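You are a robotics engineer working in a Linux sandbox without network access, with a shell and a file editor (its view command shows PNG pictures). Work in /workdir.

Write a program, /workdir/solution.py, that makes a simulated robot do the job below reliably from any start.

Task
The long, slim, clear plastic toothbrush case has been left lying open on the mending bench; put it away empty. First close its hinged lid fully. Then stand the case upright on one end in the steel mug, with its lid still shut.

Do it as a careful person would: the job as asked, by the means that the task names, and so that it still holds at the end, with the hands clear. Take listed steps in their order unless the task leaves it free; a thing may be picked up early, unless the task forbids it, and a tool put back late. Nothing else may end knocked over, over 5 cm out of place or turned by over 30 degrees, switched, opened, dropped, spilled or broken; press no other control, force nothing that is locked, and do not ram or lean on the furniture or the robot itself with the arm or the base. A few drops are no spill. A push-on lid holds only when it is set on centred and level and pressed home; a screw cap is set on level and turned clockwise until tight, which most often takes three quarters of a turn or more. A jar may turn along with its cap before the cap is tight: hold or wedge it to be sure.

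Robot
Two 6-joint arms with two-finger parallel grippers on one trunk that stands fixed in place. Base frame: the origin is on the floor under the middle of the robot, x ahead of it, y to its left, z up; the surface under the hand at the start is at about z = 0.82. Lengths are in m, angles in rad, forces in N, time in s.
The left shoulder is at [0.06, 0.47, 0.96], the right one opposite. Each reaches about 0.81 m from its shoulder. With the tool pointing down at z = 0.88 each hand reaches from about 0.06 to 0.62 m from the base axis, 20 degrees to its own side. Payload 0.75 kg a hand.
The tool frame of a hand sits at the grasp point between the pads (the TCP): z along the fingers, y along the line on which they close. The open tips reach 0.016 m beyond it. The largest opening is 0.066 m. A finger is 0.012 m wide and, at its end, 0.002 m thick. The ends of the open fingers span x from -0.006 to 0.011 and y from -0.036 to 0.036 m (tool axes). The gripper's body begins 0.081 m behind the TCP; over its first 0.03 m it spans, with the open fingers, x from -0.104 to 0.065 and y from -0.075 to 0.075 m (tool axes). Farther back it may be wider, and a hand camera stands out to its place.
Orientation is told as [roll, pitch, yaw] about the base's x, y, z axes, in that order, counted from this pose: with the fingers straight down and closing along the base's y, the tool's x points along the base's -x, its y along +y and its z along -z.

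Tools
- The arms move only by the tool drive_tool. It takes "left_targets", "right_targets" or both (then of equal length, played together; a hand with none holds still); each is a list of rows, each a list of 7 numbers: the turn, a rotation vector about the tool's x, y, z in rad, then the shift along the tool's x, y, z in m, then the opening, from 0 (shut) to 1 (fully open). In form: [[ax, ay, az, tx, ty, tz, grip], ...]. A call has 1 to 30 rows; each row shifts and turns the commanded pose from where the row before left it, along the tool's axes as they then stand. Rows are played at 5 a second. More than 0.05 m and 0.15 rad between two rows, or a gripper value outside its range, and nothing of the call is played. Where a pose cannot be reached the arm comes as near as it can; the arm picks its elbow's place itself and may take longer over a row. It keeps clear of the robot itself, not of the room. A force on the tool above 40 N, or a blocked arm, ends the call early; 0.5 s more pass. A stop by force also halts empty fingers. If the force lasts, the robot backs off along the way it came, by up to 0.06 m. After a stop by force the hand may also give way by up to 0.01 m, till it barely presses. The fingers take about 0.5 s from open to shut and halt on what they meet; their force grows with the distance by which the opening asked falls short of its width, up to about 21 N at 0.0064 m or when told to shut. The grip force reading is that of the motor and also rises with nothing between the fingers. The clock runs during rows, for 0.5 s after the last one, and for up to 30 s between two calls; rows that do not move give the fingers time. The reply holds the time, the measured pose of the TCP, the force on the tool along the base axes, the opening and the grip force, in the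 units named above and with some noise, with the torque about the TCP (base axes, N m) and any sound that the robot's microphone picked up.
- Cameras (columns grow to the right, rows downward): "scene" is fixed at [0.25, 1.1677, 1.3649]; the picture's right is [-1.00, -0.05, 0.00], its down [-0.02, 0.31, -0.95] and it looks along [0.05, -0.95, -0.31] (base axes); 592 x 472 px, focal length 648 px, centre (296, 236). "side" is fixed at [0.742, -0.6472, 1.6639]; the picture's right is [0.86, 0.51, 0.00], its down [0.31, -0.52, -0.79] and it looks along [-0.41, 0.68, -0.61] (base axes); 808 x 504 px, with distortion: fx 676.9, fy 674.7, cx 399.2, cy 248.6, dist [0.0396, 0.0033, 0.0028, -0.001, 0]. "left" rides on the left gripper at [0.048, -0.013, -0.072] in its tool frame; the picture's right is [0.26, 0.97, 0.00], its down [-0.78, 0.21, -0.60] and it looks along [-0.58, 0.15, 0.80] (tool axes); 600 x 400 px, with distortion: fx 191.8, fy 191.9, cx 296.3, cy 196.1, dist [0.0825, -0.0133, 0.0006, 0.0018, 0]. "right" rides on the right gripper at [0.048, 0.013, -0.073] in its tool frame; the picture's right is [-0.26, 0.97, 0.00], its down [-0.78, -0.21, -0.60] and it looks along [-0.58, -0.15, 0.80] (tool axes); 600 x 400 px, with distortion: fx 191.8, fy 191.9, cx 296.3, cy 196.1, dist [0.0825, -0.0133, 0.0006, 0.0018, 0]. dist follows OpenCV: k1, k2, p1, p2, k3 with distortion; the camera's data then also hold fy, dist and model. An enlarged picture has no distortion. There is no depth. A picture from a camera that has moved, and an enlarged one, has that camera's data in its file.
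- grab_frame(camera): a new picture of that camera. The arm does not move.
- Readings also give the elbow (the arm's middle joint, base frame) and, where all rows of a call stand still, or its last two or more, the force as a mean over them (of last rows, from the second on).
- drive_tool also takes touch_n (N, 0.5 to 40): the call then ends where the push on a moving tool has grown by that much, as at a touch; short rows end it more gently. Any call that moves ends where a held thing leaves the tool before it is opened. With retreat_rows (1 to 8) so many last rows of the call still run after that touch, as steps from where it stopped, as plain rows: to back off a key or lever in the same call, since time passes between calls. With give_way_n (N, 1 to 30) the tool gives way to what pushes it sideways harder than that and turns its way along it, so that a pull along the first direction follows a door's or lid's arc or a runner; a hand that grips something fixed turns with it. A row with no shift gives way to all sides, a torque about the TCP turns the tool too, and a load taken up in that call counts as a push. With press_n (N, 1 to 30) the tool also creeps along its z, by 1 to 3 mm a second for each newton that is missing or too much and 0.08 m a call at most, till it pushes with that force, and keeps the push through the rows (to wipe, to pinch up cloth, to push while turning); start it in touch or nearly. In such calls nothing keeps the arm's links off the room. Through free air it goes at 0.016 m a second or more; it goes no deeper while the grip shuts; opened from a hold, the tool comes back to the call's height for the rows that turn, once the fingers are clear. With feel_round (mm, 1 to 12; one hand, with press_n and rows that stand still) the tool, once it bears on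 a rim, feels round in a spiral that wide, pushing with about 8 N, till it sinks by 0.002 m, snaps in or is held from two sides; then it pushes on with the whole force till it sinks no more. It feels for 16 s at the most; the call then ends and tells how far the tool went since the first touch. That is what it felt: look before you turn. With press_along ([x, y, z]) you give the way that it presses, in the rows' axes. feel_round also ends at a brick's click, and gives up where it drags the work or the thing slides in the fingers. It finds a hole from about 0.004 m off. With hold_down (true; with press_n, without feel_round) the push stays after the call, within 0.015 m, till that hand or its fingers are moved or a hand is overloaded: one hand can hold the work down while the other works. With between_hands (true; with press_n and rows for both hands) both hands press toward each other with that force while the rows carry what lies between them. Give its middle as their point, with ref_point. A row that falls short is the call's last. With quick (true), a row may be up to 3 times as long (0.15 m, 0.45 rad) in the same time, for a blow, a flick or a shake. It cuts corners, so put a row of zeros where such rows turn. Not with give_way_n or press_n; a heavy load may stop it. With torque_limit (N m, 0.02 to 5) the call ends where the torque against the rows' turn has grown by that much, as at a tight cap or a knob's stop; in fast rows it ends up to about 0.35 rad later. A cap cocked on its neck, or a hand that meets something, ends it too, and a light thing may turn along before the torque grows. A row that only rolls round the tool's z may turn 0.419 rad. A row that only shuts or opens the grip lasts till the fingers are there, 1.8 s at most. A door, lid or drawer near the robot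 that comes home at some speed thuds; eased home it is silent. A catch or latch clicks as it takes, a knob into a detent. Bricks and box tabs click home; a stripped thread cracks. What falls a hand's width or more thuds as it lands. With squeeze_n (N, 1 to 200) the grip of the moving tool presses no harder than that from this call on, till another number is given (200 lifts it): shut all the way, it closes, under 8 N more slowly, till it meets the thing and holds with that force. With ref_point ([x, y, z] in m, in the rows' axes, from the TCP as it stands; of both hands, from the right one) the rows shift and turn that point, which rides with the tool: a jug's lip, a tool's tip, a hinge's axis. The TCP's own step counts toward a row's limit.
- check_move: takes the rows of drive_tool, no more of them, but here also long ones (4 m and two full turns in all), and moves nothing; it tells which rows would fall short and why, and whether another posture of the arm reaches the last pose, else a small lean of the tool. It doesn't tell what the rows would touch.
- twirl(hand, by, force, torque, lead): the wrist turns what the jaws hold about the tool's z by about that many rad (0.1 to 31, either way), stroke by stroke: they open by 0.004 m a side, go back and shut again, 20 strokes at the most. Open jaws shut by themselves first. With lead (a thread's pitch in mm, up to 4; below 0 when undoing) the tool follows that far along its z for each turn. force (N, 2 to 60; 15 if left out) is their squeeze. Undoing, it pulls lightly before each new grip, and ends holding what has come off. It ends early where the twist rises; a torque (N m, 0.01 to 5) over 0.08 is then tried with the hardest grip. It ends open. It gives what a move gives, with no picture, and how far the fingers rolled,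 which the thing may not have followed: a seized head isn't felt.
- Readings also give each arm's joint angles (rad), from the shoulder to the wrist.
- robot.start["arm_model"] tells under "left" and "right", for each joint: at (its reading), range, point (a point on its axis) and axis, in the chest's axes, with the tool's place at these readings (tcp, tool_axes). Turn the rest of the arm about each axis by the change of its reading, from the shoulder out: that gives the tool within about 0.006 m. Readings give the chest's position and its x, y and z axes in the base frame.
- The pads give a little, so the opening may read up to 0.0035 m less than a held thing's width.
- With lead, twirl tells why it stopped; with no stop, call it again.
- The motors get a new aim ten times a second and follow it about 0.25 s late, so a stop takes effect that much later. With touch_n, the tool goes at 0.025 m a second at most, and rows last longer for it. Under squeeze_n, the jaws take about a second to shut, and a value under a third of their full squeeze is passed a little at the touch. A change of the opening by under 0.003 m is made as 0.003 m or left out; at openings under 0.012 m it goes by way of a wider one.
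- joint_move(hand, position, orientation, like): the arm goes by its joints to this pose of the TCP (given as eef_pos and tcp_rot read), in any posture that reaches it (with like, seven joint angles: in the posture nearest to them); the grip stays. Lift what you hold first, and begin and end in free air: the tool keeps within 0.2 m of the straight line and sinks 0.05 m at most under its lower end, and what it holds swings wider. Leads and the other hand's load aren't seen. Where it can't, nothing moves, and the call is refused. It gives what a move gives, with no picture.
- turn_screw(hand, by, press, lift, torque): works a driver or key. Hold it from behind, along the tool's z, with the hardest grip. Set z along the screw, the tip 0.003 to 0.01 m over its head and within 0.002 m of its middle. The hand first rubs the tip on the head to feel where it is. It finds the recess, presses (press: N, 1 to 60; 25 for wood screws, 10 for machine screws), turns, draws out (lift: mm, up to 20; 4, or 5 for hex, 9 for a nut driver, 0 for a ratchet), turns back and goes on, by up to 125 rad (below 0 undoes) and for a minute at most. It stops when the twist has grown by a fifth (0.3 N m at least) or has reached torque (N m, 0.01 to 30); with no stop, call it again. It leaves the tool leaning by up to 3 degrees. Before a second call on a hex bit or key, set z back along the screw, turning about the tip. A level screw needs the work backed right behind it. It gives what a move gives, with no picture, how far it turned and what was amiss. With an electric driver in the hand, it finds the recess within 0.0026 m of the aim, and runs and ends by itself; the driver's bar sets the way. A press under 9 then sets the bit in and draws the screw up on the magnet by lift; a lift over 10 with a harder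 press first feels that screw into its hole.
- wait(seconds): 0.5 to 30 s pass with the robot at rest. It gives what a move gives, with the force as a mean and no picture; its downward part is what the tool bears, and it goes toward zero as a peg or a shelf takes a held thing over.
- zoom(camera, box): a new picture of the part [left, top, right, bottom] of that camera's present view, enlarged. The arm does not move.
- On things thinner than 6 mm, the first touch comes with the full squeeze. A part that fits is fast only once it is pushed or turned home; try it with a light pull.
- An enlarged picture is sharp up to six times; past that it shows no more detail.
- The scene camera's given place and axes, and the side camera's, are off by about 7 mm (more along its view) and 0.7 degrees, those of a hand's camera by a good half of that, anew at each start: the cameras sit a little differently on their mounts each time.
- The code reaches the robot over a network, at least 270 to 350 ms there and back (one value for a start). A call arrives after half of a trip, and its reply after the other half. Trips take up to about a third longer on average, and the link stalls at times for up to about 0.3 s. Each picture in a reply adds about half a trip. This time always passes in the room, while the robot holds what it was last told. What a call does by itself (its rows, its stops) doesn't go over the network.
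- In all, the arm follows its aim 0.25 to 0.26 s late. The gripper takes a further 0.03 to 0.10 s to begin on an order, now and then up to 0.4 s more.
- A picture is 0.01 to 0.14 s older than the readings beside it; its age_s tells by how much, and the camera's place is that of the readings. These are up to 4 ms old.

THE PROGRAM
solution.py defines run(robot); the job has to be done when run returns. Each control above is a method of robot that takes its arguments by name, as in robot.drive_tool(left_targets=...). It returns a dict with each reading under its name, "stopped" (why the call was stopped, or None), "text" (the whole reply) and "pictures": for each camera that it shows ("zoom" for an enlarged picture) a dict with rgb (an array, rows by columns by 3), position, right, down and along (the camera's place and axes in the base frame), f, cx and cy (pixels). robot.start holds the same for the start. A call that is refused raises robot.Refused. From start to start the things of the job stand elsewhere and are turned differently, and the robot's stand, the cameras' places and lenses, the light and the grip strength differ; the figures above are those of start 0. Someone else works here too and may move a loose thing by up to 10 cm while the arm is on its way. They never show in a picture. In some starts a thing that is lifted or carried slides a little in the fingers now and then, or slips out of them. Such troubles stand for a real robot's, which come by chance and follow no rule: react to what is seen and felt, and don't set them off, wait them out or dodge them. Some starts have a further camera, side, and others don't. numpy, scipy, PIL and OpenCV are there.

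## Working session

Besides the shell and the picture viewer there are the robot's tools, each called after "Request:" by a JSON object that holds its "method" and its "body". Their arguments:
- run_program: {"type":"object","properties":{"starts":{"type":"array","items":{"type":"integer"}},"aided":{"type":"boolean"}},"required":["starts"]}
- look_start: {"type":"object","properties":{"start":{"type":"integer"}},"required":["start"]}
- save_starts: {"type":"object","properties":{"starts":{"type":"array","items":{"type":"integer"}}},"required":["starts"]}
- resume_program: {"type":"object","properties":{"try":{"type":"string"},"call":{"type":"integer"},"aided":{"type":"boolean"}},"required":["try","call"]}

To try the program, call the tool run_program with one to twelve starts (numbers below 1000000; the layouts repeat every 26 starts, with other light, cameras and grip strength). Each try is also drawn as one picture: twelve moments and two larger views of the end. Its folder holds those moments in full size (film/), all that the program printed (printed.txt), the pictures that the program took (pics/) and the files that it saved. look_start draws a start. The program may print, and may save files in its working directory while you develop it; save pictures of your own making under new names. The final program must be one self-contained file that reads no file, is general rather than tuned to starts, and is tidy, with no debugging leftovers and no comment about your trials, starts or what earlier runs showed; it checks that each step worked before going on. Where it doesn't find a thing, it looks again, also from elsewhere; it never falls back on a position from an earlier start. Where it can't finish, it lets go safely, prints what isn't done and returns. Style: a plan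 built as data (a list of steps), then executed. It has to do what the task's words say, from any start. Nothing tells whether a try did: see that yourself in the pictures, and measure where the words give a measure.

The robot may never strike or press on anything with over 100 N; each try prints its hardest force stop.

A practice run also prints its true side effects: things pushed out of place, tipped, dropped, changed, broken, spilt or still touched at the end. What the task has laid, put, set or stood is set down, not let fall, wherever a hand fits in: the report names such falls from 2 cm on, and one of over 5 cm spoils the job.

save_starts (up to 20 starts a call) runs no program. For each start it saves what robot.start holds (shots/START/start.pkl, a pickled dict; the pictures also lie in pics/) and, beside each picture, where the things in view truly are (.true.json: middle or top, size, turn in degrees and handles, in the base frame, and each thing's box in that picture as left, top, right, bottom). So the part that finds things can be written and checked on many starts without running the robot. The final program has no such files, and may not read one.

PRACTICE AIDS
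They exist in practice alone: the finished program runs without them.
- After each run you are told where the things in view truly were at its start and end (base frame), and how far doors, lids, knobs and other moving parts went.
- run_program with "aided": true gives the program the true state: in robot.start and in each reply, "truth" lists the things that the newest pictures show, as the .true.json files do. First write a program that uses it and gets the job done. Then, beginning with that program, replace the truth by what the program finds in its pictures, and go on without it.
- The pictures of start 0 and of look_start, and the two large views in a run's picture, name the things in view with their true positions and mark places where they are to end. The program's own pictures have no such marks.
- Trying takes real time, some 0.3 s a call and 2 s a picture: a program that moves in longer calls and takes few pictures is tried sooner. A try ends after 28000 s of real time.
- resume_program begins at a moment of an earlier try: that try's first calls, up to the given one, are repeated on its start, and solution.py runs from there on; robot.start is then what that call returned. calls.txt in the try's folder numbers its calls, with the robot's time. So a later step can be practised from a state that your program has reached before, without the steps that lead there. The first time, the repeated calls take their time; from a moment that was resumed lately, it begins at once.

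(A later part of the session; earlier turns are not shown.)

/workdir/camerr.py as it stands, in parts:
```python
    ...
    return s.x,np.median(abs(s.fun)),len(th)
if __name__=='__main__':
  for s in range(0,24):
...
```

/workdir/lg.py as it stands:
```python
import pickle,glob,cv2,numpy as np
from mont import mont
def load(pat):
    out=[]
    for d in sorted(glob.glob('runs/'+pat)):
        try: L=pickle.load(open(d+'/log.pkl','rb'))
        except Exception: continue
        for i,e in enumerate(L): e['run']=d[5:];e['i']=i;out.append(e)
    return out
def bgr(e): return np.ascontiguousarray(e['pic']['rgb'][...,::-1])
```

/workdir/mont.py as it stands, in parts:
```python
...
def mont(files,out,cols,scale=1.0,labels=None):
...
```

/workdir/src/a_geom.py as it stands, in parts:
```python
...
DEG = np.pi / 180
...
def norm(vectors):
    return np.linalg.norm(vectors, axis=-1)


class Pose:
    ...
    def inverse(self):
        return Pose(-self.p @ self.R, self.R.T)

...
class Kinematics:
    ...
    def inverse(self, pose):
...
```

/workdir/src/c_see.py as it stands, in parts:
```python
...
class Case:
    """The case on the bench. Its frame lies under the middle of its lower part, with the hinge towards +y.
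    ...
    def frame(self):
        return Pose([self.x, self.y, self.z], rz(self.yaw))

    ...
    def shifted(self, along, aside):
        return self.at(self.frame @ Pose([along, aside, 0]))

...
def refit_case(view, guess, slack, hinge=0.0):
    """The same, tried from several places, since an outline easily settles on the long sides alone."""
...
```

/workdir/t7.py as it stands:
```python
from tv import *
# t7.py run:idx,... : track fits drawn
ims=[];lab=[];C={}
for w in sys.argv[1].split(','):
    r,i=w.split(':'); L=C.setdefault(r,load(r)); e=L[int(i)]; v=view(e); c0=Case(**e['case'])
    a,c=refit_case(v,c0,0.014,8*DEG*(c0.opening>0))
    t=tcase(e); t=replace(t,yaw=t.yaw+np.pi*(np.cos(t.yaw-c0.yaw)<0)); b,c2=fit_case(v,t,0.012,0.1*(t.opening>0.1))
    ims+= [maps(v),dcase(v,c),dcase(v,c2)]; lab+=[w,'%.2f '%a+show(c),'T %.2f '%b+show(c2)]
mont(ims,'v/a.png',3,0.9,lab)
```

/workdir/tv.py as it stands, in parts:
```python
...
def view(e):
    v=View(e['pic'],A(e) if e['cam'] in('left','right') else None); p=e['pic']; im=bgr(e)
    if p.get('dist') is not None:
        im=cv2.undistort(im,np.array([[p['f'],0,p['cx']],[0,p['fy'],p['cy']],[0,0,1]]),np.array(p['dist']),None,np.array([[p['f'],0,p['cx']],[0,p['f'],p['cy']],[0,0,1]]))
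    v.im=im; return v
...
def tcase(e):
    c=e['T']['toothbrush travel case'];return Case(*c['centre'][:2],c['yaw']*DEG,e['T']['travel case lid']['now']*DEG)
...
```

```bash
cd /workdir; sed -n '/^FOLD/,/^PRESS/p' runs/014_start3/trace.txt | cut -c1-200 | head -70
```

```text
FOLD
   31.9 r 2 [345 24 916] lag [-0 -0 1] F [-9 -23 -3] w 0.0656 | [411 9 831] y18.0 t0 lid 110.0 mug [454 338] 
 #5 track 0.88 0.419 0.008 z-5 y20 op110 b22 r-2 p0
   34.4 r 3 [356 21 891] lag [-1 -1 0] F [1 6 5] w 0.0656 | [415 9 831] y19.0 t0 lid 110.0 mug [454 338] 
 #6 track 0.72 0.446 0.008 z-2 y22 op115 b22 r4 p1
   36.9 r 3 [382 21 894] lag [-1 1 1] F [-12 -25 -1] w 0.0656 | [441 5 831] y21.0 t0 lid 110.0 mug [454 338] 
 #7 track 0.80 0.448 0.005 z-5 y23 op117 b22 r3 p0
   39.2 r 2 [388 16 878] lag [-1 0 0] F [3 6 6] w 0.0656 | [441 5 831] y21.0 t0 lid 110.0 mug [454 338] 
 #8 track 0.79 0.448 0.005 z-5 y23 op116 b22 r2 p0
   41.4 r 2 [393 15 864] lag [-1 -1 -2] F [-3 -5 4] w 0.0656 | [441 5 831] y21.0 t0 lid 110.0 mug [454 338] 
 #9 track 0.70 0.448 0.005 z-5 y23 op117 b22 r2 p-0
   43.6 r 1 [394 15 861] lag [-1 -1 -4] F [9 18 1] w 0.0656 | [441 5 831] y21.0 t0 lid 110.0 mug [454 338] 
   45.0 r 1 [394 14 862] lag [-0 -2 -3] F [-1 -1 1] w 0.0117 | [443 1 837] y22.0 t18 lid 81.0 mug [454 338] 
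   48.3 r 12 [413 -31 860] lag [-0 -0 -0] F [3 3 4] w 0.0115 | [456 -23 832] y22.0 t0 lid 37.9 mug [454 338] 
   49.8 r 1 [413 -30 863] lag [-0 1 2] F [-1 -0 1] w 0.0248 | [457 -25 831] y22.0 t0 lid 41.9 mug [454 338] 
   51.5 r 4 [421 -52 878] lag [-1 -1 -5] F [11 10 -8] w 0.0254 | [463 -44 842] y27.0 t6 lid 41.9 mug [454 338] 
   53.2 r 4 [416 -40 910] lag [-1 -0 -4] F [-2 -1 -9] w 0.0656 | [461 -52 849] y24.0 t18 lid 42.8 mug [454 338] 
 #10 track 0.46 0.472 -0.041 z-4 y24 op58 b22 r-1 p-1
SETBACK the case is not where it was
   55.2 r 1 [417 -40 911] lag [-1 0 -3] F [-0 0 -8] w 0.0656 | [461 -52 851] y24.0 t19 lid 42.8 mug [454 338] 
   57.1 r 4 [411 -70 971] lag [0 -1 -4] F [4 4 -6] w 0.0656 | [433 -90 897] y34.0 t45 lid 42.9 mug [454 338] 
LOCATE
   59.3 r 6 [400 -33 933] lag [-0 0 1] F [-14 -19 -5] w 0.0654 | [435 -67 831] y22.0 t0 lid 42.4 mug [454 338] 
 #11 find_case 0.70 0.430 -0.072 z-3 y24 op63 b22 r5 p-0 6.8s
   68.2 r 3 [377 -95 929] lag [-0 1 -3] F [12 16 0] w 0.0654 | [435 -67 831] y22.0 t0 lid 42.4 mug [454 338] 
 #12 find_case 0.86 0.440 -0.067 z-9 y24 op44 b22 r-0 p0 4.2s
SWEEP
   75.1 r 6 [445 -81 915] lag [0 -1 0] F [-19 -12 -2] w 0.0654 | [435 -67 831] y22.0 t0 lid 42.4 mug [454 338] 
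 #13 track 0.98 0.437 -0.061 z-13 y23 op45 b22 r1 p-1
   77.5 r 2 [443 -73 912] lag [1 1 1] F [-12 -8 1] w 0.0654 | [435 -67 831] y22.0 t0 lid 42.4 mug [454 338] 
   78.9 r 1 [444 -71 912] lag [1 2 1] F [-6 -6 2] w 0.0 | [435 -67 831] y22.0 t0 lid 42.4 mug [454 338] 
   81.0 r 6 [434 -53 877] lag [1 -0 -1] F [2 2 6] w 0.0 | [435 -67 831] y22.0 t0 lid 37.6 mug [454 338] 
   84.1 r 11 [444 -73 870] lag [-0 6 11] F [-2 -1 -0] w 0.0 | [440 -77 831] y21.0 t0 lid 5.7 mug [454 338] 
   86.3 r 7 [442 -73 898] lag [0 1 -0] F [-17 -17 -4] w 0.0 | [439 -80 831] y21.0 t0 lid 6.2 mug [454 338] 
   88.6 r 1 [442 -74 898] lag [-0 -0 -0] F [-6 -7 -3] w 0.0656 | [439 -80 831] y21.0 t0 lid 6.2 mug [454 338] 
 #14 track 0.70 0.445 -0.079 z-6 y23 op-7 b22 r1 p-1
PRESS
```

```bash
cd /workdir; python t7.py 014_start15:15,014_start15:16,014_start15:17,014_start16:21,014_start16:22
```

```text
(no output)
```

View /workdir/v/a.png

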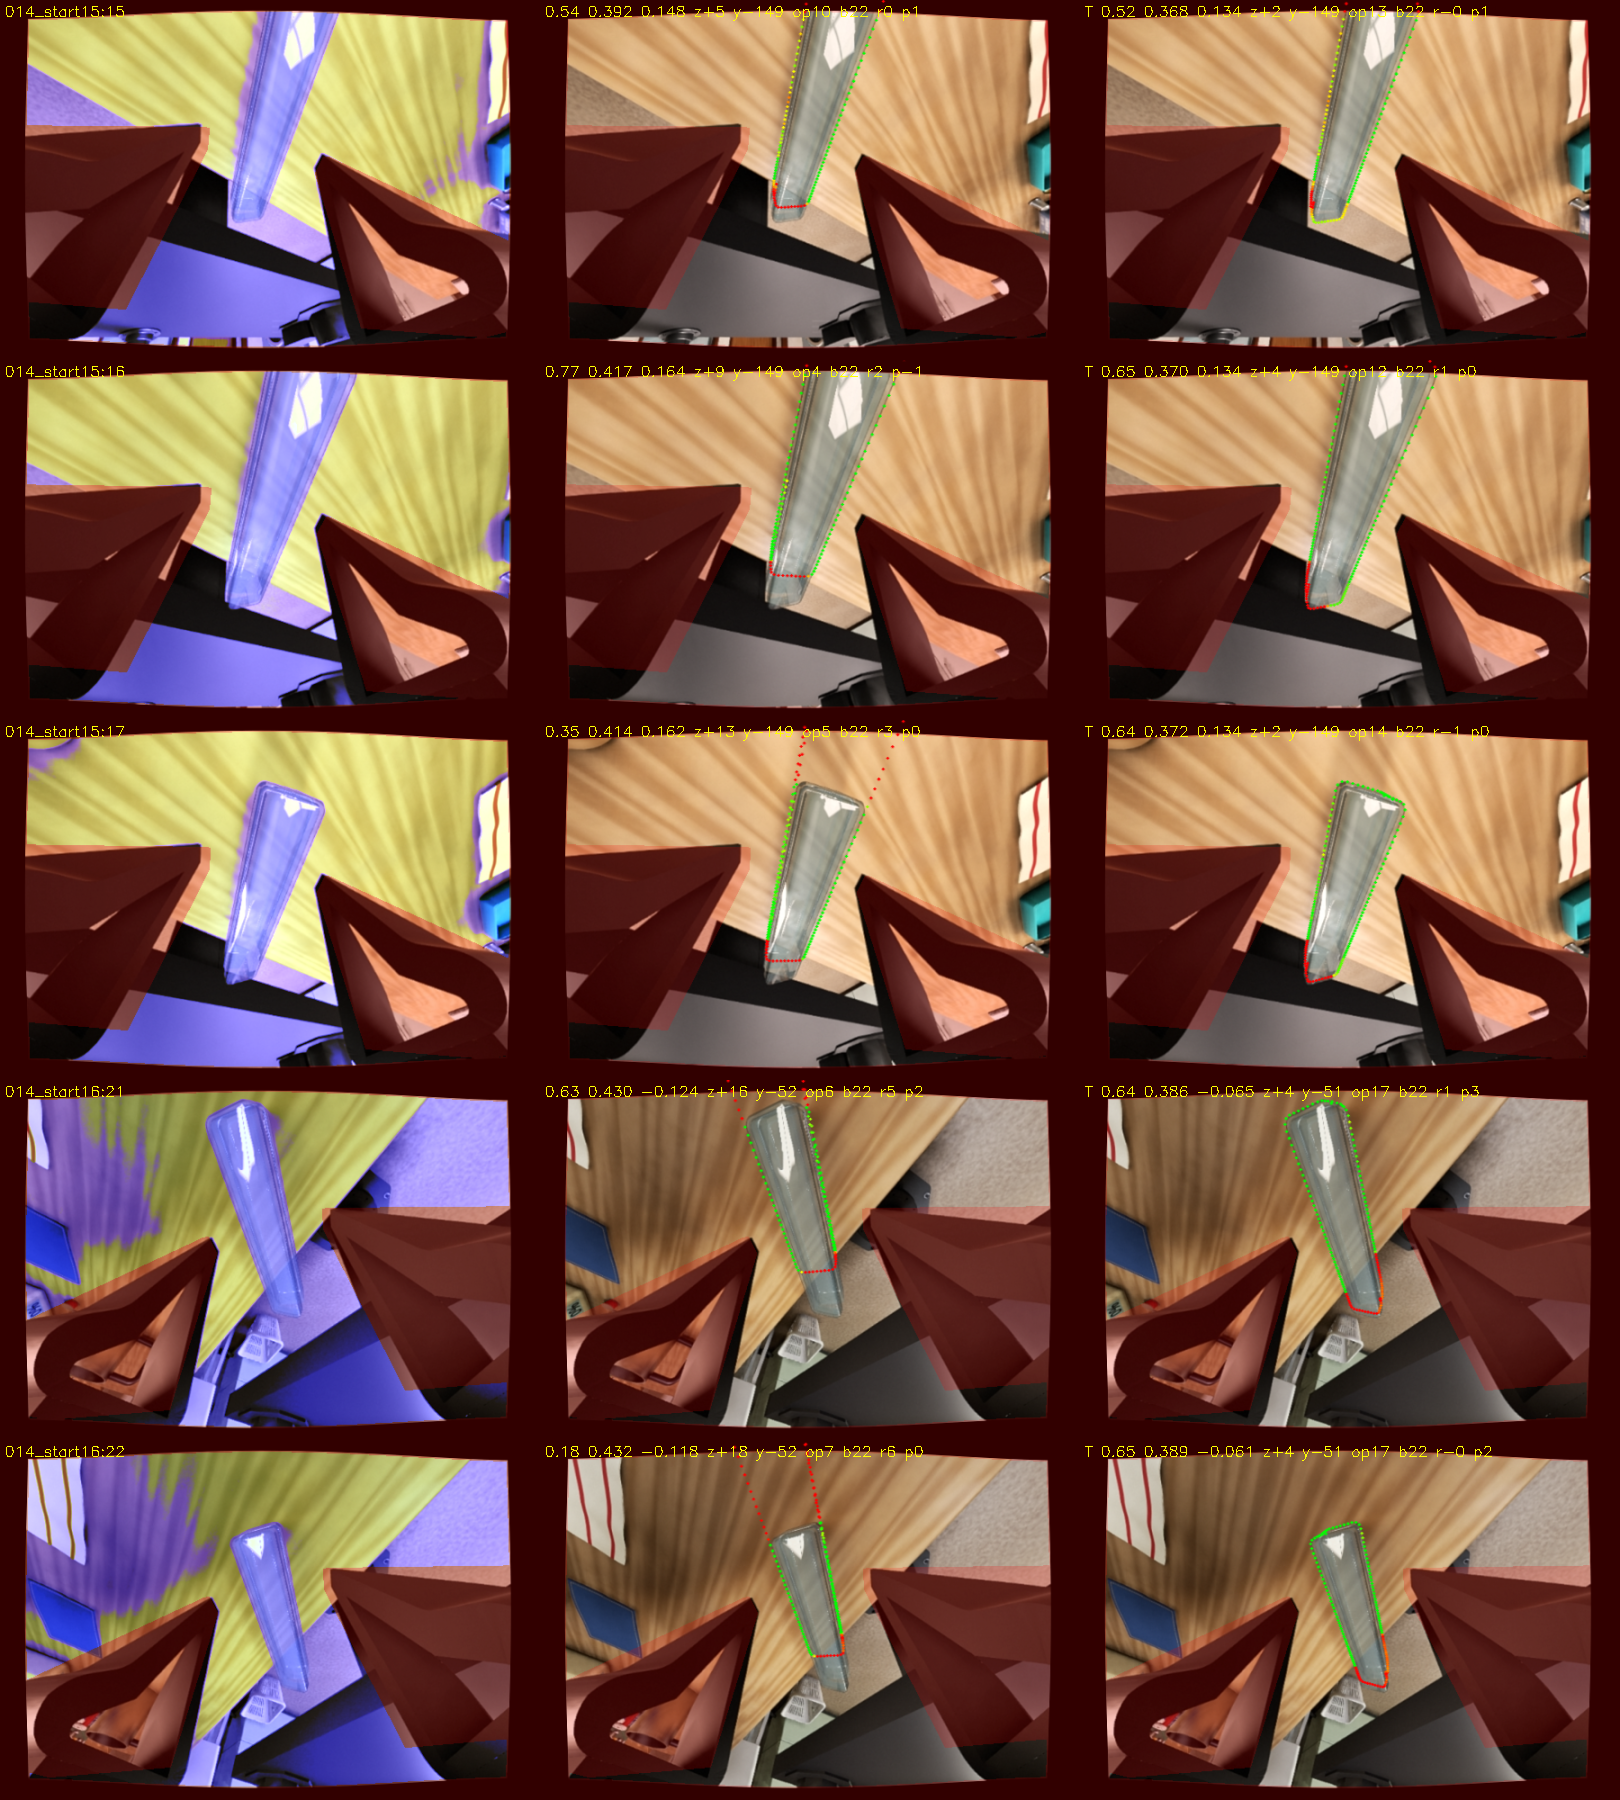

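```bash
cd /workdir; sed -n '/^SWEEP/,/^TAKE/p' runs/014_start15/trace.txt | cut -c1-170 | head -120
```

```text
SWEEP
   61.5 l 1 [359 143 922] lag [-0 -1 -3] F [11 -12 -4] w 0.0658 | [375 124 831] y-150.0 t0 lid 52.3 mug [404 305] 
 #11 track 0.80 0.417 0.165 z+2 y-148 op54 b22 r-0 p0
   63.5 l 2 [371 152 924] lag [-1 0 -1] F [-8 10 -0] w 0.0658 | [375 124 831] y-150.0 t0 lid 52.3 mug [404 305] 
 #12 track 0.78 0.371 0.135 z+0 y-148 op53 b22 r0 p1
   66.2 l 5 [325 121 923] lag [-1 -0 -0] F [-5 14 -1] w 0.0658 | [375 124 831] y-150.0 t0 lid 52.3 mug [404 305] 
 #13 track 0.75 0.373 0.140 z+3 y-148 op52 b22 r-0 p-1
   68.3 l 2 [328 127 923] lag [-0 0 -3] F [6 -16 -3] w 0.0658 | [375 124 831] y-150.0 t0 lid 52.3 mug [404 305] 
   69.7 l 1 [328 127 923] lag [-0 1 -3] F [6 -14 -2] w 0.0 | [375 124 831] y-150.0 t0 lid 52.3 mug [404 305] 
   71.7 l 6 [341 103 891] lag [-1 -0 -1] F [3 -2 5] w 0.0 | [375 124 831] y-150.0 t0 lid 52.3 mug [404 305] 
   75.4 l 14 [325 132 874] lag [-0 0 0] F [-6 12 1] w 0.0 | [373 126 831] y-151.0 t0 lid 13.0 mug [404 305] 
   77.6 l 7 [328 127 913] lag [0 0 0] F [-8 15 -3] w 0.0 | [373 126 831] y-151.0 t0 lid 13.0 mug [404 305] 
   79.8 l 1 [328 127 913] lag [0 0 0] F [-3 6 -2] w 0.0661 | [373 126 831] y-151.0 t0 lid 13.0 mug [404 305] 
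 #14 track 0.53 0.382 0.146 z+4 y-149 op10 b22 r-0 p0
PRESS
   82.3 l 4 [378 153 915] lag [-1 1 1] F [-12 12 -2] w 0.0661 | [373 126 831] y-151.0 t0 lid 13.0 mug [404 305] 
 #15 track 0.54 0.392 0.148 z+5 y-149 op10 b22 r0 p1
   84.6 l 3 [387 154 889] lag [-1 0 1] F [1 -2 6] w 0.0661 | [373 126 831] y-151.0 t0 lid 13.0 mug [404 305] 
 #16 track 0.79 0.420 0.165 z+7 y-149 op9 b22 r3 p-1
   86.9 l 3 [416 171 890] lag [-0 1 -0] F [-14 12 -2] w 0.0661 | [373 126 831] y-151.0 t0 lid 13.0 mug [404 305] 
 #17 track 0.32 0.414 0.161 z+11 y-149 op9 b22 r5 p0
SETBACK the case is not where it was
   88.8 l 1 [417 171 890] lag [0 0 -0] F [-13 9 -1] w 0.0661 | [373 126 831] y-151.0 t0 lid 13.0 mug [404 305] 
   90.4 l 4 [414 178 957] lag [1 1 -2] F [-2 1 -10] w 0.0661 | [373 126 831] y-151.0 t0 lid 13.0 mug [404 305] 
LOCATE
   91.9 l 3 [470 196 950] lag [0 1 1] F [-20 12 -5] w 0.0661 | [373 126 831] y-151.0 t0 lid 13.0 mug [404 305] 
 #18 find_case 0.63 0.372 0.131 z+9 y-149 op-8 b22 r1 p-1 6.4s
   100.0 l 2 [423 159 946] lag [0 -2 -3] F [20 -14 2] w 0.0661 | [373 126 831] y-151.0 t0 lid 13.0 mug [404 305] 
 #19 find_case 0.60 0.372 0.133 z+9 y-150 op4 b22 r1 p0 6.9s
   109.8 l 8 [382 189 948] lag [-0 -1 -1] F [16 -11 0] w 0.0661 | [373 126 831] y-151.0 t0 lid 13.0 mug [404 305] 
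 #20 find_case 0.83 0.367 0.132 z+14 y-148 op-31 b22 r4 p1 3.9s
PRESS
   116.6 l 8 [363 137 927] lag [-0 -1 1] F [-11 12 -1] w 0.0661 | [373 126 831] y-151.0 t0 lid 13.0 mug [404 305] 
 #21 track 0.51 0.373 0.139 z+25 y-149 op-30 b22 r4 p1
   118.8 l 2 [369 146 906] lag [-0 0 1] F [3 -4 7] w 0.0661 | [373 126 831] y-151.0 t0 lid 13.0 mug [404 305] 
 #22 track 0.66 0.380 0.143 z+16 y-149 op-0 b22 r6 p1
   120.9 l 2 [374 150 897] lag [-1 0 -0] F [-0 -0 5] w 0.0661 | [373 126 831] y-151.0 t0 lid 13.0 mug [404 305] 
   122.3 l 1 [374 150 896] lag [-1 1 -1] F [-3 2 5] w 0.0098 | [373 126 831] y-151.0 t0 lid 13.0 mug [404 305] 
   123.9 l 4 [375 152 886] lag [1 0 1] F [1 -4 6] w 0.0098 | [373 126 831] y-151.0 t0 lid 13.0 mug [404 305] 
   125.3 l 3 [375 152 880] lag [1 0 1] F [3 -3 7] w 0.0098 | [373 126 831] y-151.0 t0 lid 13.0 mug [404 305] 
   126.7 l 3 [375 152 874] lag [1 0 1] F [3 -3 7] w 0.0098 | [374 126 831] y-151.0 t0 lid 8.6 mug [404 305] 
   127.9 l 2 [376 151 872] lag [2 -1 5] F [2 -2 11] w 0.0095 | [375 124 831] y-151.0 t0 lid 4.9 mug [404 305] 
   129.7 l 5 [372 156 913] lag [-0 1 -2] F [-2 0 -10] w 0.0098 | [375 125 831] y-151.0 t0 lid 6.2 mug [404 305] 
SETBACK the catch did not click
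   130.9 l 1 [372 157 914] lag [0 1 -1] F [0 -1 -7] w 0.0255 | [375 125 831] y-151.0 t0 lid 6.2 mug [404 305] 
   132.5 l 4 [369 162 982] lag [0 1 -3] F [-1 1 -10] w 0.0255 | [375 125 831] y-151.0 t0 lid 6.2 mug [404 305] 
LOCATE
   133.9 l 3 [429 173 959] lag [-0 0 1] F [-17 12 -5] w 0.0658 | [375 125 831] y-151.0 t0 lid 6.2 mug [404 305] 
 #23 find_case 0.81 0.373 0.131 z+6 y-150 op0 b22 r3 p-0 4.2s
PRESS
   140.1 l 3 [369 138 915] lag [-0 0 -2] F [13 -14 -0] w 0.0658 | [375 125 831] y-151.0 t0 lid 6.2 mug [404 305] 
 #24 track 0.56 0.375 0.135 z+6 y-149 op1 b22 r3 p0
   142.4 l 3 [370 145 889] lag [1 1 1] F [3 -4 6] w 0.0658 | [375 125 831] y-151.0 t0 lid 6.2 mug [404 305] 
 #25 track 0.71 0.381 0.141 z+11 y-149 op4 b22 r6 p0
   144.5 l 2 [375 152 890] lag [0 1 -2] F [-2 1 -9] w 0.0658 | [375 125 831] y-151.0 t0 lid 6.2 mug [404 305] 
   145.9 l 1 [376 152 891] lag [1 1 -1] F [1 -1 -8] w 0.0095 | [375 125 831] y-151.0 t0 lid 6.2 mug [404 305] 
   147.5 l 4 [376 154 880] lag [1 1 1] F [4 -2 7] w 0.0095 | [375 125 831] y-151.0 t0 lid 6.2 mug [404 305] 
   148.9 l 3 [375 154 875] lag [1 2 1] F [3 -2 6] w 0.0095 | [375 125 831] y-151.0 t0 lid 6.2 mug [404 305] 
   150.3 l 3 [376 154 872] lag [2 1 5] F [3 -2 12] w 0.0095 | [376 124 831] y-151.0 t0 lid 4.5 mug [404 305] 
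   151.4 l 2 [376 153 869] lag [2 0 8] F [2 -1 17] w 0.0091 | [377 122 831] y-151.0 t0 lid -0.0 mug [404 305] ['heard: click']
   153.2 l 5 [372 158 907] lag [0 1 -2] F [-2 1 -10] w 0.0095 | [376 123 831] y-151.0 t0 lid -0.0 mug [404 305] 
RELAY
TAKE
```

```bash
cd /workdir; cat > folds.py <<'E'
import glob,re,sys
for f in sorted(glob.glob('runs/%s/trace.txt'%sys.argv[1])):
    L=open(f).read().split('\n'); step=''
    for i,l in enumerate(L):
        if l.isupper() and ' ' not in l: step=l
        m=re.search(r' w (0\.0\d+) ',l)
        if step=='FOLD' and m and 0.02<float(m.group(1))<0.04 and float((re.search(r' w ([\d.]+) ',L[i-1]) or [0,1])[1])<0.025 and abs(float(m.group(1))-float(re.search(r' w ([\d.]+) ',L[i-1])[1]))>0.008:
            def g(k):
                m=re.search(r'\[(\S+) (\S+) (\S+)\] lag \[(.*?)\].*w (\S+) \| \[(\S+) (\S+) (\S+)\] y(\S+) t(\S+) lid (\S+)',L[k]); return m.groups() if m else None
            a,b,c,d=g(i-1),g(i),g(i+1),g(i+2)
            if not(a and b and c and d): continue
            z=[re.search(r' z(\S+) ',x)[1] for x in L[:i] if 'track' in x][-1:]
            print(f[5:-10].ljust(12),'z',z,'tcp z',a[2],'lag',a[3].ljust(9),'->',b[3].ljust(9),'w',a[4],'lid',a[10],b[10],c[10],d[10],'tilt',a[9],b[9],c[9],d[9],'moved',round(((float(c[5])-float(b[5]))**2+(float(c[6])-float(b[6]))**2)**.5), round(((float(d[5])-float(c[5]))**2+(float(d[6])-float(c[6]))**2)**.5))
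E
python folds.py '01*'; sed -n '/^FOLD/,/^PRESS/p' runs/014_start16/trace.txt | cut -c1-170 | head -70
```

```text
012_start0   z ['+2'] tcp z 874 lag -1 3 8    -> 2 1 4     w 0.0089 lid 60.0 59.9 59.9 59.9 tilt 0 0 0 0 moved 0 0
012_start12  z ['+5'] tcp z 884 lag 2 -3 11   -> 2 -1 4    w 0.0096 lid 68.1 68.0 62.5 62.5 tilt 0 0 0 0 moved 4 0
012_start2   z ['-5'] tcp z 872 lag 4 -0 7    -> 4 0 7     w 0.0082 lid 53.4 53.2 53.0 53.0 tilt 0 0 0 0 moved 2 0
012_start9   z ['+3'] tcp z 877 lag 1 3 6     -> 1 3 6     w 0.0094 lid 55.1 55.0 55.0 55.0 tilt 0 0 0 0 moved 0 0
013_start1   z ['-5'] tcp z 872 lag -2 5 10   -> 1 1 2     w 0.009 lid 59.7 59.5 59.5 59.5 tilt 0 0 0 0 moved 1 0
013_start10  z ['+4'] tcp z 872 lag 1 -0 0    -> 1 -0 0    w 0.0094 lid 57.6 57.5 57.5 57.5 tilt 3 0 0 0 moved 0 0
013_start4   z ['-0'] tcp z 870 lag 1 1 3     -> 2 0 3     w 0.0088 lid 56.6 56.5 56.5 56.5 tilt 0 0 0 0 moved 0 0
013_start5   z ['+7'] tcp z 876 lag 5 1 13    -> 5 1 13    w 0.0093 lid 63.3 61.6 55.2 55.2 tilt 1 0 0 0 moved 2 0
013_start6   z ['-9'] tcp z 875 lag -1 1 -0   -> -1 1 -1   w 0.0082 lid 68.9 68.0 68.0 68.0 tilt 15 0 0 0 moved 0 0
013_start7   z ['-1'] tcp z 876 lag 4 0 11    -> -0 2 8    w 0.0091 lid 53.5 53.4 53.3 53.3 tilt 0 0 0 0 moved 2 0
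014_start1   z ['-5'] tcp z 866 lag -0 1 4    -> 0 1 4     w 0.0082 lid 51.6 51.3 51.3 51.3 tilt 0 0 0 0 moved 0 0
014_start14  z ['-2'] tcp z 873 lag -0 2 6    -> 1 -0 2    w 0.0096 lid 52.7 52.5 52.5 52.5 tilt 0 0 0 0 moved 0 0
014_start15  z ['+2'] tcp z 871 lag 2 -0 2    -> 2 -1 2    w 0.0098 lid 52.3 52.3 52.3 52.3 tilt 0 0 0 0 moved 0 0
014_start16  z ['+10'] tcp z 877 lag -1 0 1    -> -1 -0 1   w 0.0102 lid 64.9 64.9 64.9 64.9 tilt 13 0 0 0 moved 0 0
014_start16  z ['+13'] tcp z 876 lag -1 -0 -5  -> -2 -0 -4  w 0.0107 lid 51.1 50.9 50.9 50.9 tilt 8 0 0 0 moved 0 0
014_start3   z ['-5'] tcp z 860 lag -0 -0 -0  -> -0 1 2    w 0.0115 lid 37.9 41.9 41.9 42.8 tilt 0 0 6 18 moved 20 8
014_start4   z ['-0'] tcp z 870 lag 1 1 3     -> 1 1 1     w 0.0088 lid 56.8 56.6 56.6 56.6 tilt 0 0 0 0 moved 0 0
FOLD
   37.4 l 2 [388 8 918] lag [-1 2 -5] F [11 -16 -1] w 0.0658 | [412 -65 831] y-49.0 t0 lid 110.0 mug [527 264] 
 #5 track 0.78 0.418 -0.076 z+10 y-45 op117 b22 r-2 p-2
   39.8 l 3 [400 -6 902] lag [1 1 0] F [-10 14 1] w 0.0658 | [412 -65 831] y-49.0 t0 lid 110.0 mug [527 264] 
 #6 track 0.77 0.417 -0.073 z+11 y-45 op114 b22 r-2 p-1
   41.7 l 1 [401 -11 892] lag [-0 1 1] F [-10 13 1] w 0.0658 | [412 -65 831] y-49.0 t0 lid 110.0 mug [527 264] 
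 #7 track 0.75 0.417 -0.073 z+10 y-45 op113 b22 r-2 p-1
   43.8 l 2 [404 -17 880] lag [-0 0 0] F [-10 14 3] w 0.0658 | [412 -65 831] y-49.0 t0 lid 110.0 mug [527 264] 
 #8 track 0.72 0.417 -0.072 z+10 y-45 op113 b22 r-2 p-1
   45.8 l 1 [404 -17 878] lag [-1 -0 -2] F [9 -12 -2] w 0.0658 | [412 -65 831] y-49.0 t0 lid 110.0 mug [527 264] 
   47.2 l 1 [403 -16 877] lag [-1 1 -3] F [13 -15 -0] w 0.0102 | [407 -71 831] y-47.0 t1 lid 110.0 mug [527 264] 
   50.4 l 12 [369 -49 877] lag [-1 0 1] F [-6 25 3] w 0.0102 | [405 -77 835] y-46.0 t13 lid 64.9 mug [527 264] 
   51.6 l 1 [369 -49 877] lag [-1 -0 1] F [1 -4 3] w 0.0262 | [405 -77 831] y-47.0 t0 lid 64.9 mug [527 264] 
   53.2 l 4 [353 -65 898] lag [-1 -0 -0] F [-4 28 1] w 0.0262 | [405 -77 831] y-47.0 t0 lid 64.9 mug [527 264] 
   54.9 l 4 [362 -56 924] lag [-0 1 -5] F [9 -26 -1] w 0.066 | [405 -77 831] y-47.0 t0 lid 64.9 mug [527 264] 
 #9 track 0.84 0.397 -0.087 z+4 y-44 op71 b22 r-1 p-2
SETBACK the lid did not stay folded
   56.8 l 1 [362 -55 924] lag [-1 1 -5] F [6 -22 -2] w 0.066 | [405 -77 831] y-47.0 t0 lid 64.9 mug [527 264] 
   58.4 l 4 [329 -55 983] lag [-0 -1 -4] F [0 2 -8] w 0.066 | [405 -77 831] y-47.0 t0 lid 64.9 mug [527 264] 
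LOCATE
   60.3 l 5 [337 -29 923] lag [-0 1 -4] F [9 -20 -1] w 0.066 | [405 -77 831] y-47.0 t0 lid 64.9 mug [527 264] 
 #10 find_case 0.79 0.405 -0.086 z+8 y-43 op71 b22 r-1 p-0 3.6s
FOLD
   68.3 l 15 [209 298 1139] lag [-1 -2 -1] F [3 -7 7] w 0.0 | [405 -77 831] y-47.0 t0 lid 64.9 mug [527 264] 
   71.9 r 14 [411 -116 926] lag [-0 -1 1] F [-12 -8 -0] w 0.066 | [405 -77 831] y-47.0 t0 lid 64.9 mug [527 264] 
 #11 track 0.76 0.414 -0.073 z+7 y-54 op70 b22 r0 p2
   74.2 r 3 [413 -104 921] lag [-1 -1 -2] F [14 11 -2] w 0.066 | [405 -77 831] y-47.0 t0 lid 64.9 mug [527 264] 
 #12 track 0.85 0.414 -0.073 z+7 y-55 op70 b22 r3 p2
   76.5 r 3 [419 -87 902] lag [-1 0 1] F [-11 -9 2] w 0.066 | [405 -77 831] y-47.0 t0 lid 64.9 mug [527 264] 
 #13 track 0.88 0.406 -0.071 z+13 y-54 op69 b22 r4 p2
   78.7 r 2 [414 -77 896] lag [-0 1 0] F [-10 -11 2] w 0.066 | [405 -77 831] y-47.0 t0 lid 64.9 mug [527 264] 
 #14 track 0.88 0.404 -0.069 z+14 y-55 op65 b22 r3 p1
   80.9 r 2 [413 -69 886] lag [-1 0 1] F [-10 -11 2] w 0.066 | [405 -77 831] y-47.0 t0 lid 64.9 mug [527 264] 
 #15 track 0.88 0.404 -0.070 z+13 y-55 op64 b22 r1 p2
   82.8 r 1 [411 -70 883] lag [-2 -0 -2] F [8 8 1] w 0.066 | [405 -77 831] y-47.0 t0 lid 64.9 mug [527 264] 
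   84.2 r 1 [413 -71 883] lag [-0 -1 -2] F [9 6 0] w 0.0109 | [404 -79 833] y-47.0 t4 lid 60.2 mug [527 264] 
   86.4 r 7 [391 -87 876] lag [-1 -0 -5] F [10 11 -1] w 0.0107 | [393 -73 835] y-46.0 t8 lid 51.1 mug [527 264] 
   87.6 r 1 [390 -86 877] lag [-2 -0 -4] F [11 11 -6] w 0.0257 | [393 -72 831] y-47.0 t0 lid 50.9 mug [527 264] 
   89.2 r 4 [374 -99 898] lag [-0 -0 -5] F [10 9 -8] w 0.0257 | [393 -72 831] y-47.0 t0 lid 50.9 mug [527 264] 
   91.2 r 4 [384 -93 934] lag [1 -1 -0] F [-12 -10 -1] w 0.0656 | [393 -72 831] y-47.0 t0 lid 50.9 mug [527 264] 
 #16 track 0.79 0.399 -0.067 z+9 y-54 op51 b22 r2 p3
SWEEP
   98.8 r 29 [386 -73 932] lag [-1 -0 0] F [-7 -14 -3] w 0.0656 | [393 -72 831] y-47.0 t0 lid 50.9 mug [527 264] 
 #17 track 0.73 0.390 -0.078 z+4 y-52 op50 b22 r2 p4
   101.1 r 2 [377 -84 925] lag [-1 -1 -2] F [8 17 -1] w 0.0656 | [393 -72 831] y-47.0 t0 lid 50.9 mug [527 264] 
 #18 track 0.71 0.400 -0.089 z+3 y-54 op57 b22 r2 p2
   103.2 r 2 [388 -96 924] lag [-0 -1 -3] F [8 15 -2] w 0.0656 | [393 -72 831] y-47.0 t0 lid 50.9 mug [527 264] 
 #19 track 0.64 0.382 -0.061 z+6 y-54 op52 b22 r3 p2
   106.0 r 6 [370 -67 930] lag [-0 -0 1] F [-8 -15 -2] w 0.0656 | [393 -72 831] y-47.0 t0 lid 50.9 mug [527 264] 
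   107.5 r 1 [369 -66 930] lag [-0 0 1] F [-8 -15 -2] w 0.0 | [393 -72 831] y-47.0 t0 lid 50.9 mug [527 264] 
   109.5 r 6 [391 -51 895] lag [-1 0 0] F [1 3 5] w 0.0 | [393 -72 831] y-47.0 t0 lid 50.9 mug [527 264] 
   113.1 r 14 [365 -70 877] lag [0 0 0] F [-8 -14 0] w 0.0 | [391 -74 831] y-45.0 t0 lid 19.3 mug [527 264] 
   115.4 r 7 [369 -68 917] lag [-0 -1 1] F [-10 -18 -3] w 0.0 | [391 -74 831] y-45.0 t0 lid 18.1 mug [527 264] 
   116.9 r 1 [370 -67 917] lag [0 -0 1] F [-4 -7 1] w 0.066 | [391 -74 831] y-45.0 t0 lid 18.1 mug [527 264] 
 #20 track 0.70 0.402 -0.097 z+11 y-51 op7 b22 r4 p3
PRESS
```

```bash
cd /workdir; cat ev.py; cat ev2.py; ls runs/014_start3 runs/014_start3/film | head -40; cat > v/x.py <<'E'
import sys; sys.path.insert(0,'.')
from lg import *
L=load('014_start3'); mont([bgr(L[i]) for i in (8,9,10,11)],'v/a.png',2,1.4,['8','9','10','11'])
E
python v/x.py
```

```text
import sys
from tv import *
if len(sys.argv)>2 and sys.argv[2]=='old': exec(open('old/v13/c_see.py').read())
rng=np.random.default_rng(0)
good=[];bad=[];conv=[]
f=globals().get('refit_case',fit_case)
for e in load(sys.argv[1]):
    if e['tag'] not in('fold','sweep','press','take','relay') or e['zoom'] or e['run']=='013_start3': continue
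    v=view(e); c0=Case(**e['case']); t=tcase(e)
    if norm((t.frame.p-c0.frame.p)[:2])>0.03 or e['T']['toothbrush travel case'].get('tilt',0)>4: continue
    h=8*DEG*(c0.opening>0)
    a,c=f(v,c0,0.014,h); good.append((a,e['run'],e['i']))
    if e['i']%2: continue
    d=rng.uniform(0,6.28); g=replace(c,x=c.x+0.015*np.cos(d),y=c.y+0.015*np.sin(d)); b,c2=f(v,g,0.014,h); conv.append((b-a,norm(c2.frame.p-c.frame.p)))
    r=rng.uniform(0.035,0.08); g=replace(c,x=c.x+r*np.cos(d),y=c.y+r*np.sin(d)); b,c2=f(v,g,0.014,h)
    if norm(c2.frame.p-c.frame.p)>0.018: bad.append((round(b,2),e['run'],e['i'],np.round(1000*(c.frame.inverse()@c2.frame).p)))
good.sort(); print(len(good),'good pct',np.percentile([g[0] for g in good],[0,2,5,10,25,50])); print([(round(a,2),r,i) for a,r,i in good[:8]])
conv=np.array(conv); print('conv',len(conv),'loss>0.15',(conv[:,0]<-0.15).sum(),'dist pct',np.percentile(conv[:,1],[50,90,100])*1000)
bad.sort(key=lambda b:-b[0]); print(len(bad),'bad',*bad[:10],sep='\n')
import sys
from tv import *
if len(sys.argv)>3: exec(open('old/v13/c_see.py').read())
rng=np.random.default_rng(0)
for e in load(sys.argv[1]):
    if e['tag']!=sys.argv[2] or e['zoom']: continue
    v=view(e); c0=Case(**e['case']); t=tcase(e)
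    if e['run']=='013_start3': c0=replace(c0,bottom=TRAY,opening=110*DEG if e['i']<20 else 55*DEG,roll=0,z=TABLE)
    t0=time.time(); a,c=find_case(v,c0); d=(t.frame.inverse()@c.frame).p*1000
    print(e['run'],e['i'],e['cam'],'%.2f'%a,'d %.0f %.0f z%.0f'%tuple(d),'yaw %.0f op %.0f/%.0f b%d'%(wrap(c.yaw-t.yaw)/DEG,c.opening/DEG,t.opening/DEG,c.bottom*1000),'guess off %.0f'%(1000*norm(c0.frame.p-t.frame.p)),'%.1fs'%(time.time()-t0))
runs/014_start3:
calls.txt
film
film.png
log.pkl
pics
printed.txt
solution.py
trace.txt

runs/014_start3/film:
00_0s.png
01_25s.png
02_37s.png
03_55s.png
04_75s.png
05_92s.png
06_104s.png
07_124s.png
08_140s.png
09_169s.png
10_187s.png
11_205s.png
```

View /workdir/v/a.png

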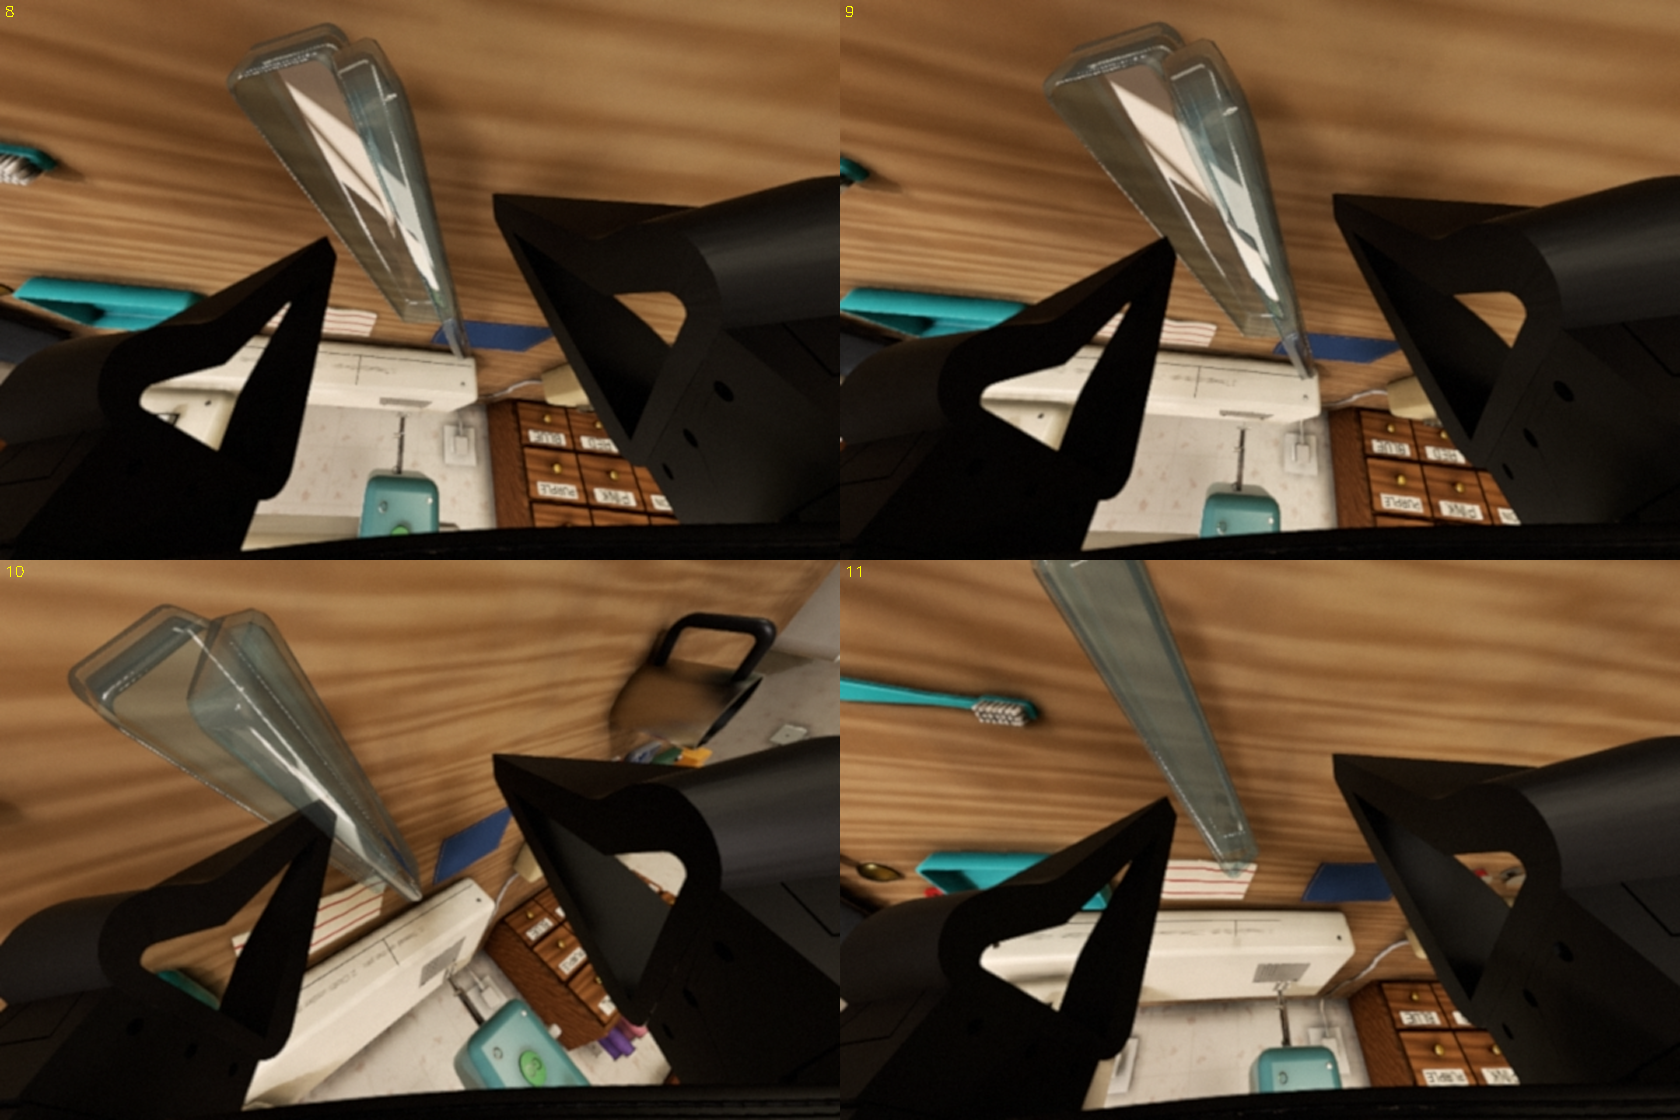

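```bash
cd /workdir; mkdir -p old/v14; cp src/*.py old/v14/
cat > ev5.py <<'E'
import sys
from tv import *
from multiprocessing import Pool
if len(sys.argv)>2: exec(open(sys.argv[2]).read())
import os
def one(d):
    out=[]; prev=None
    for e in load(d[5:]):
        if e['tag'] not in('fold','sweep','press','take','relay') or e['zoom'] or e['run']=='013_start3': continue
        c0=Case(**e['case']); t=tcase(e)
        if e['T']['toothbrush travel case'].get('tilt',0)>4 or (e['tag']=='take' and e['grip']): continue
        t=replace(t,yaw=t.yaw+np.pi*(np.cos(t.yaw-c0.yaw)<0))
        if norm((t.frame.p-c0.frame.p)[:2])>0.03: continue
        v=view(e); h=8*DEG*(c0.opening>0)
        r=refit_case(v,c0,0.014,h); a,c=r[0],r[1]; d=(t.frame.inverse()@c.frame).p*1000
        rng=np.random.default_rng(e['i']); g=c0.shifted(rng.choice([-1,1])*rng.uniform(0.02,0.04),0)
        r=refit_case(v,g,0.014,h); d2=(t.frame.inverse()@r[1].frame).p*1000
        out.append((e['run'],e['i'],a,*d,(c.opening-t.opening)/DEG,r[0],d2[0],(g.frame.inverse()@t.frame).p[0]*1000))
    return out
if __name__=='__main__':
    R=sum(Pool(2).map(one,sorted(glob.glob('runs/'+sys.argv[1]))),[])
    X=np.array([r[2:] for r in R]); print(len(X))
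    print('agree',np.percentile(X[:,0],[0,2,5,10,25,50]))
    for k,n in((1,'along'),(2,'aside'),(3,'z'),(4,'open'),(6,'along shifted')): print(n,np.percentile(np.abs(X[:,k]),[50,75,90,97,100]))
    print('along>25:',[(r[0],r[1],round(r[2],2),round(r[3])) for r in R if abs(r[3])>25])
    print('shifted>25:',sum(abs(r[8])>25 for r in R),'low',[(r[0],r[1],round(r[2],2)) for r in R if r[2]<0.5])
E
export OMP_NUM_THREADS=1 OPENBLAS_NUM_THREADS=1; time python ev5.py '01[234]*'
```

```text
287
agree [0.51  0.549 0.604 0.676 0.763 0.903]
along [ 4.521  6.851 11.645 25.374 63.133]
aside [ 2.773  4.845  7.347 10.432 14.649]
z [ 4.556  7.206  9.585 14.334 24.317]
open [ 0.957  3.214  6.2   13.066 43.595]
along shifted [ 4.878  8.486 22.863 45.188 78.911]
along>25: [('012_start2', 13, np.float64(0.88), 33), ('014_start15', 15, np.float64(0.54), -27), ('014_start15', 16, np.float64(0.77), -57), ('014_start16', 21, np.float64(0.63), 63), ('014_start16', 27, np.float64(0.71), 30), ('014_start16', 30, np.float64(0.64), 37), ('014_start16', 36, np.float64(0.71), 28), ('014_start16', 38, np.float64(0.68), 26), ('014_start16', 39, np.float64(0.63), 35)]
shifted>25: 28 low []
real	2m30.247s
user	4m5.874s
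sys	0m1.418s
```

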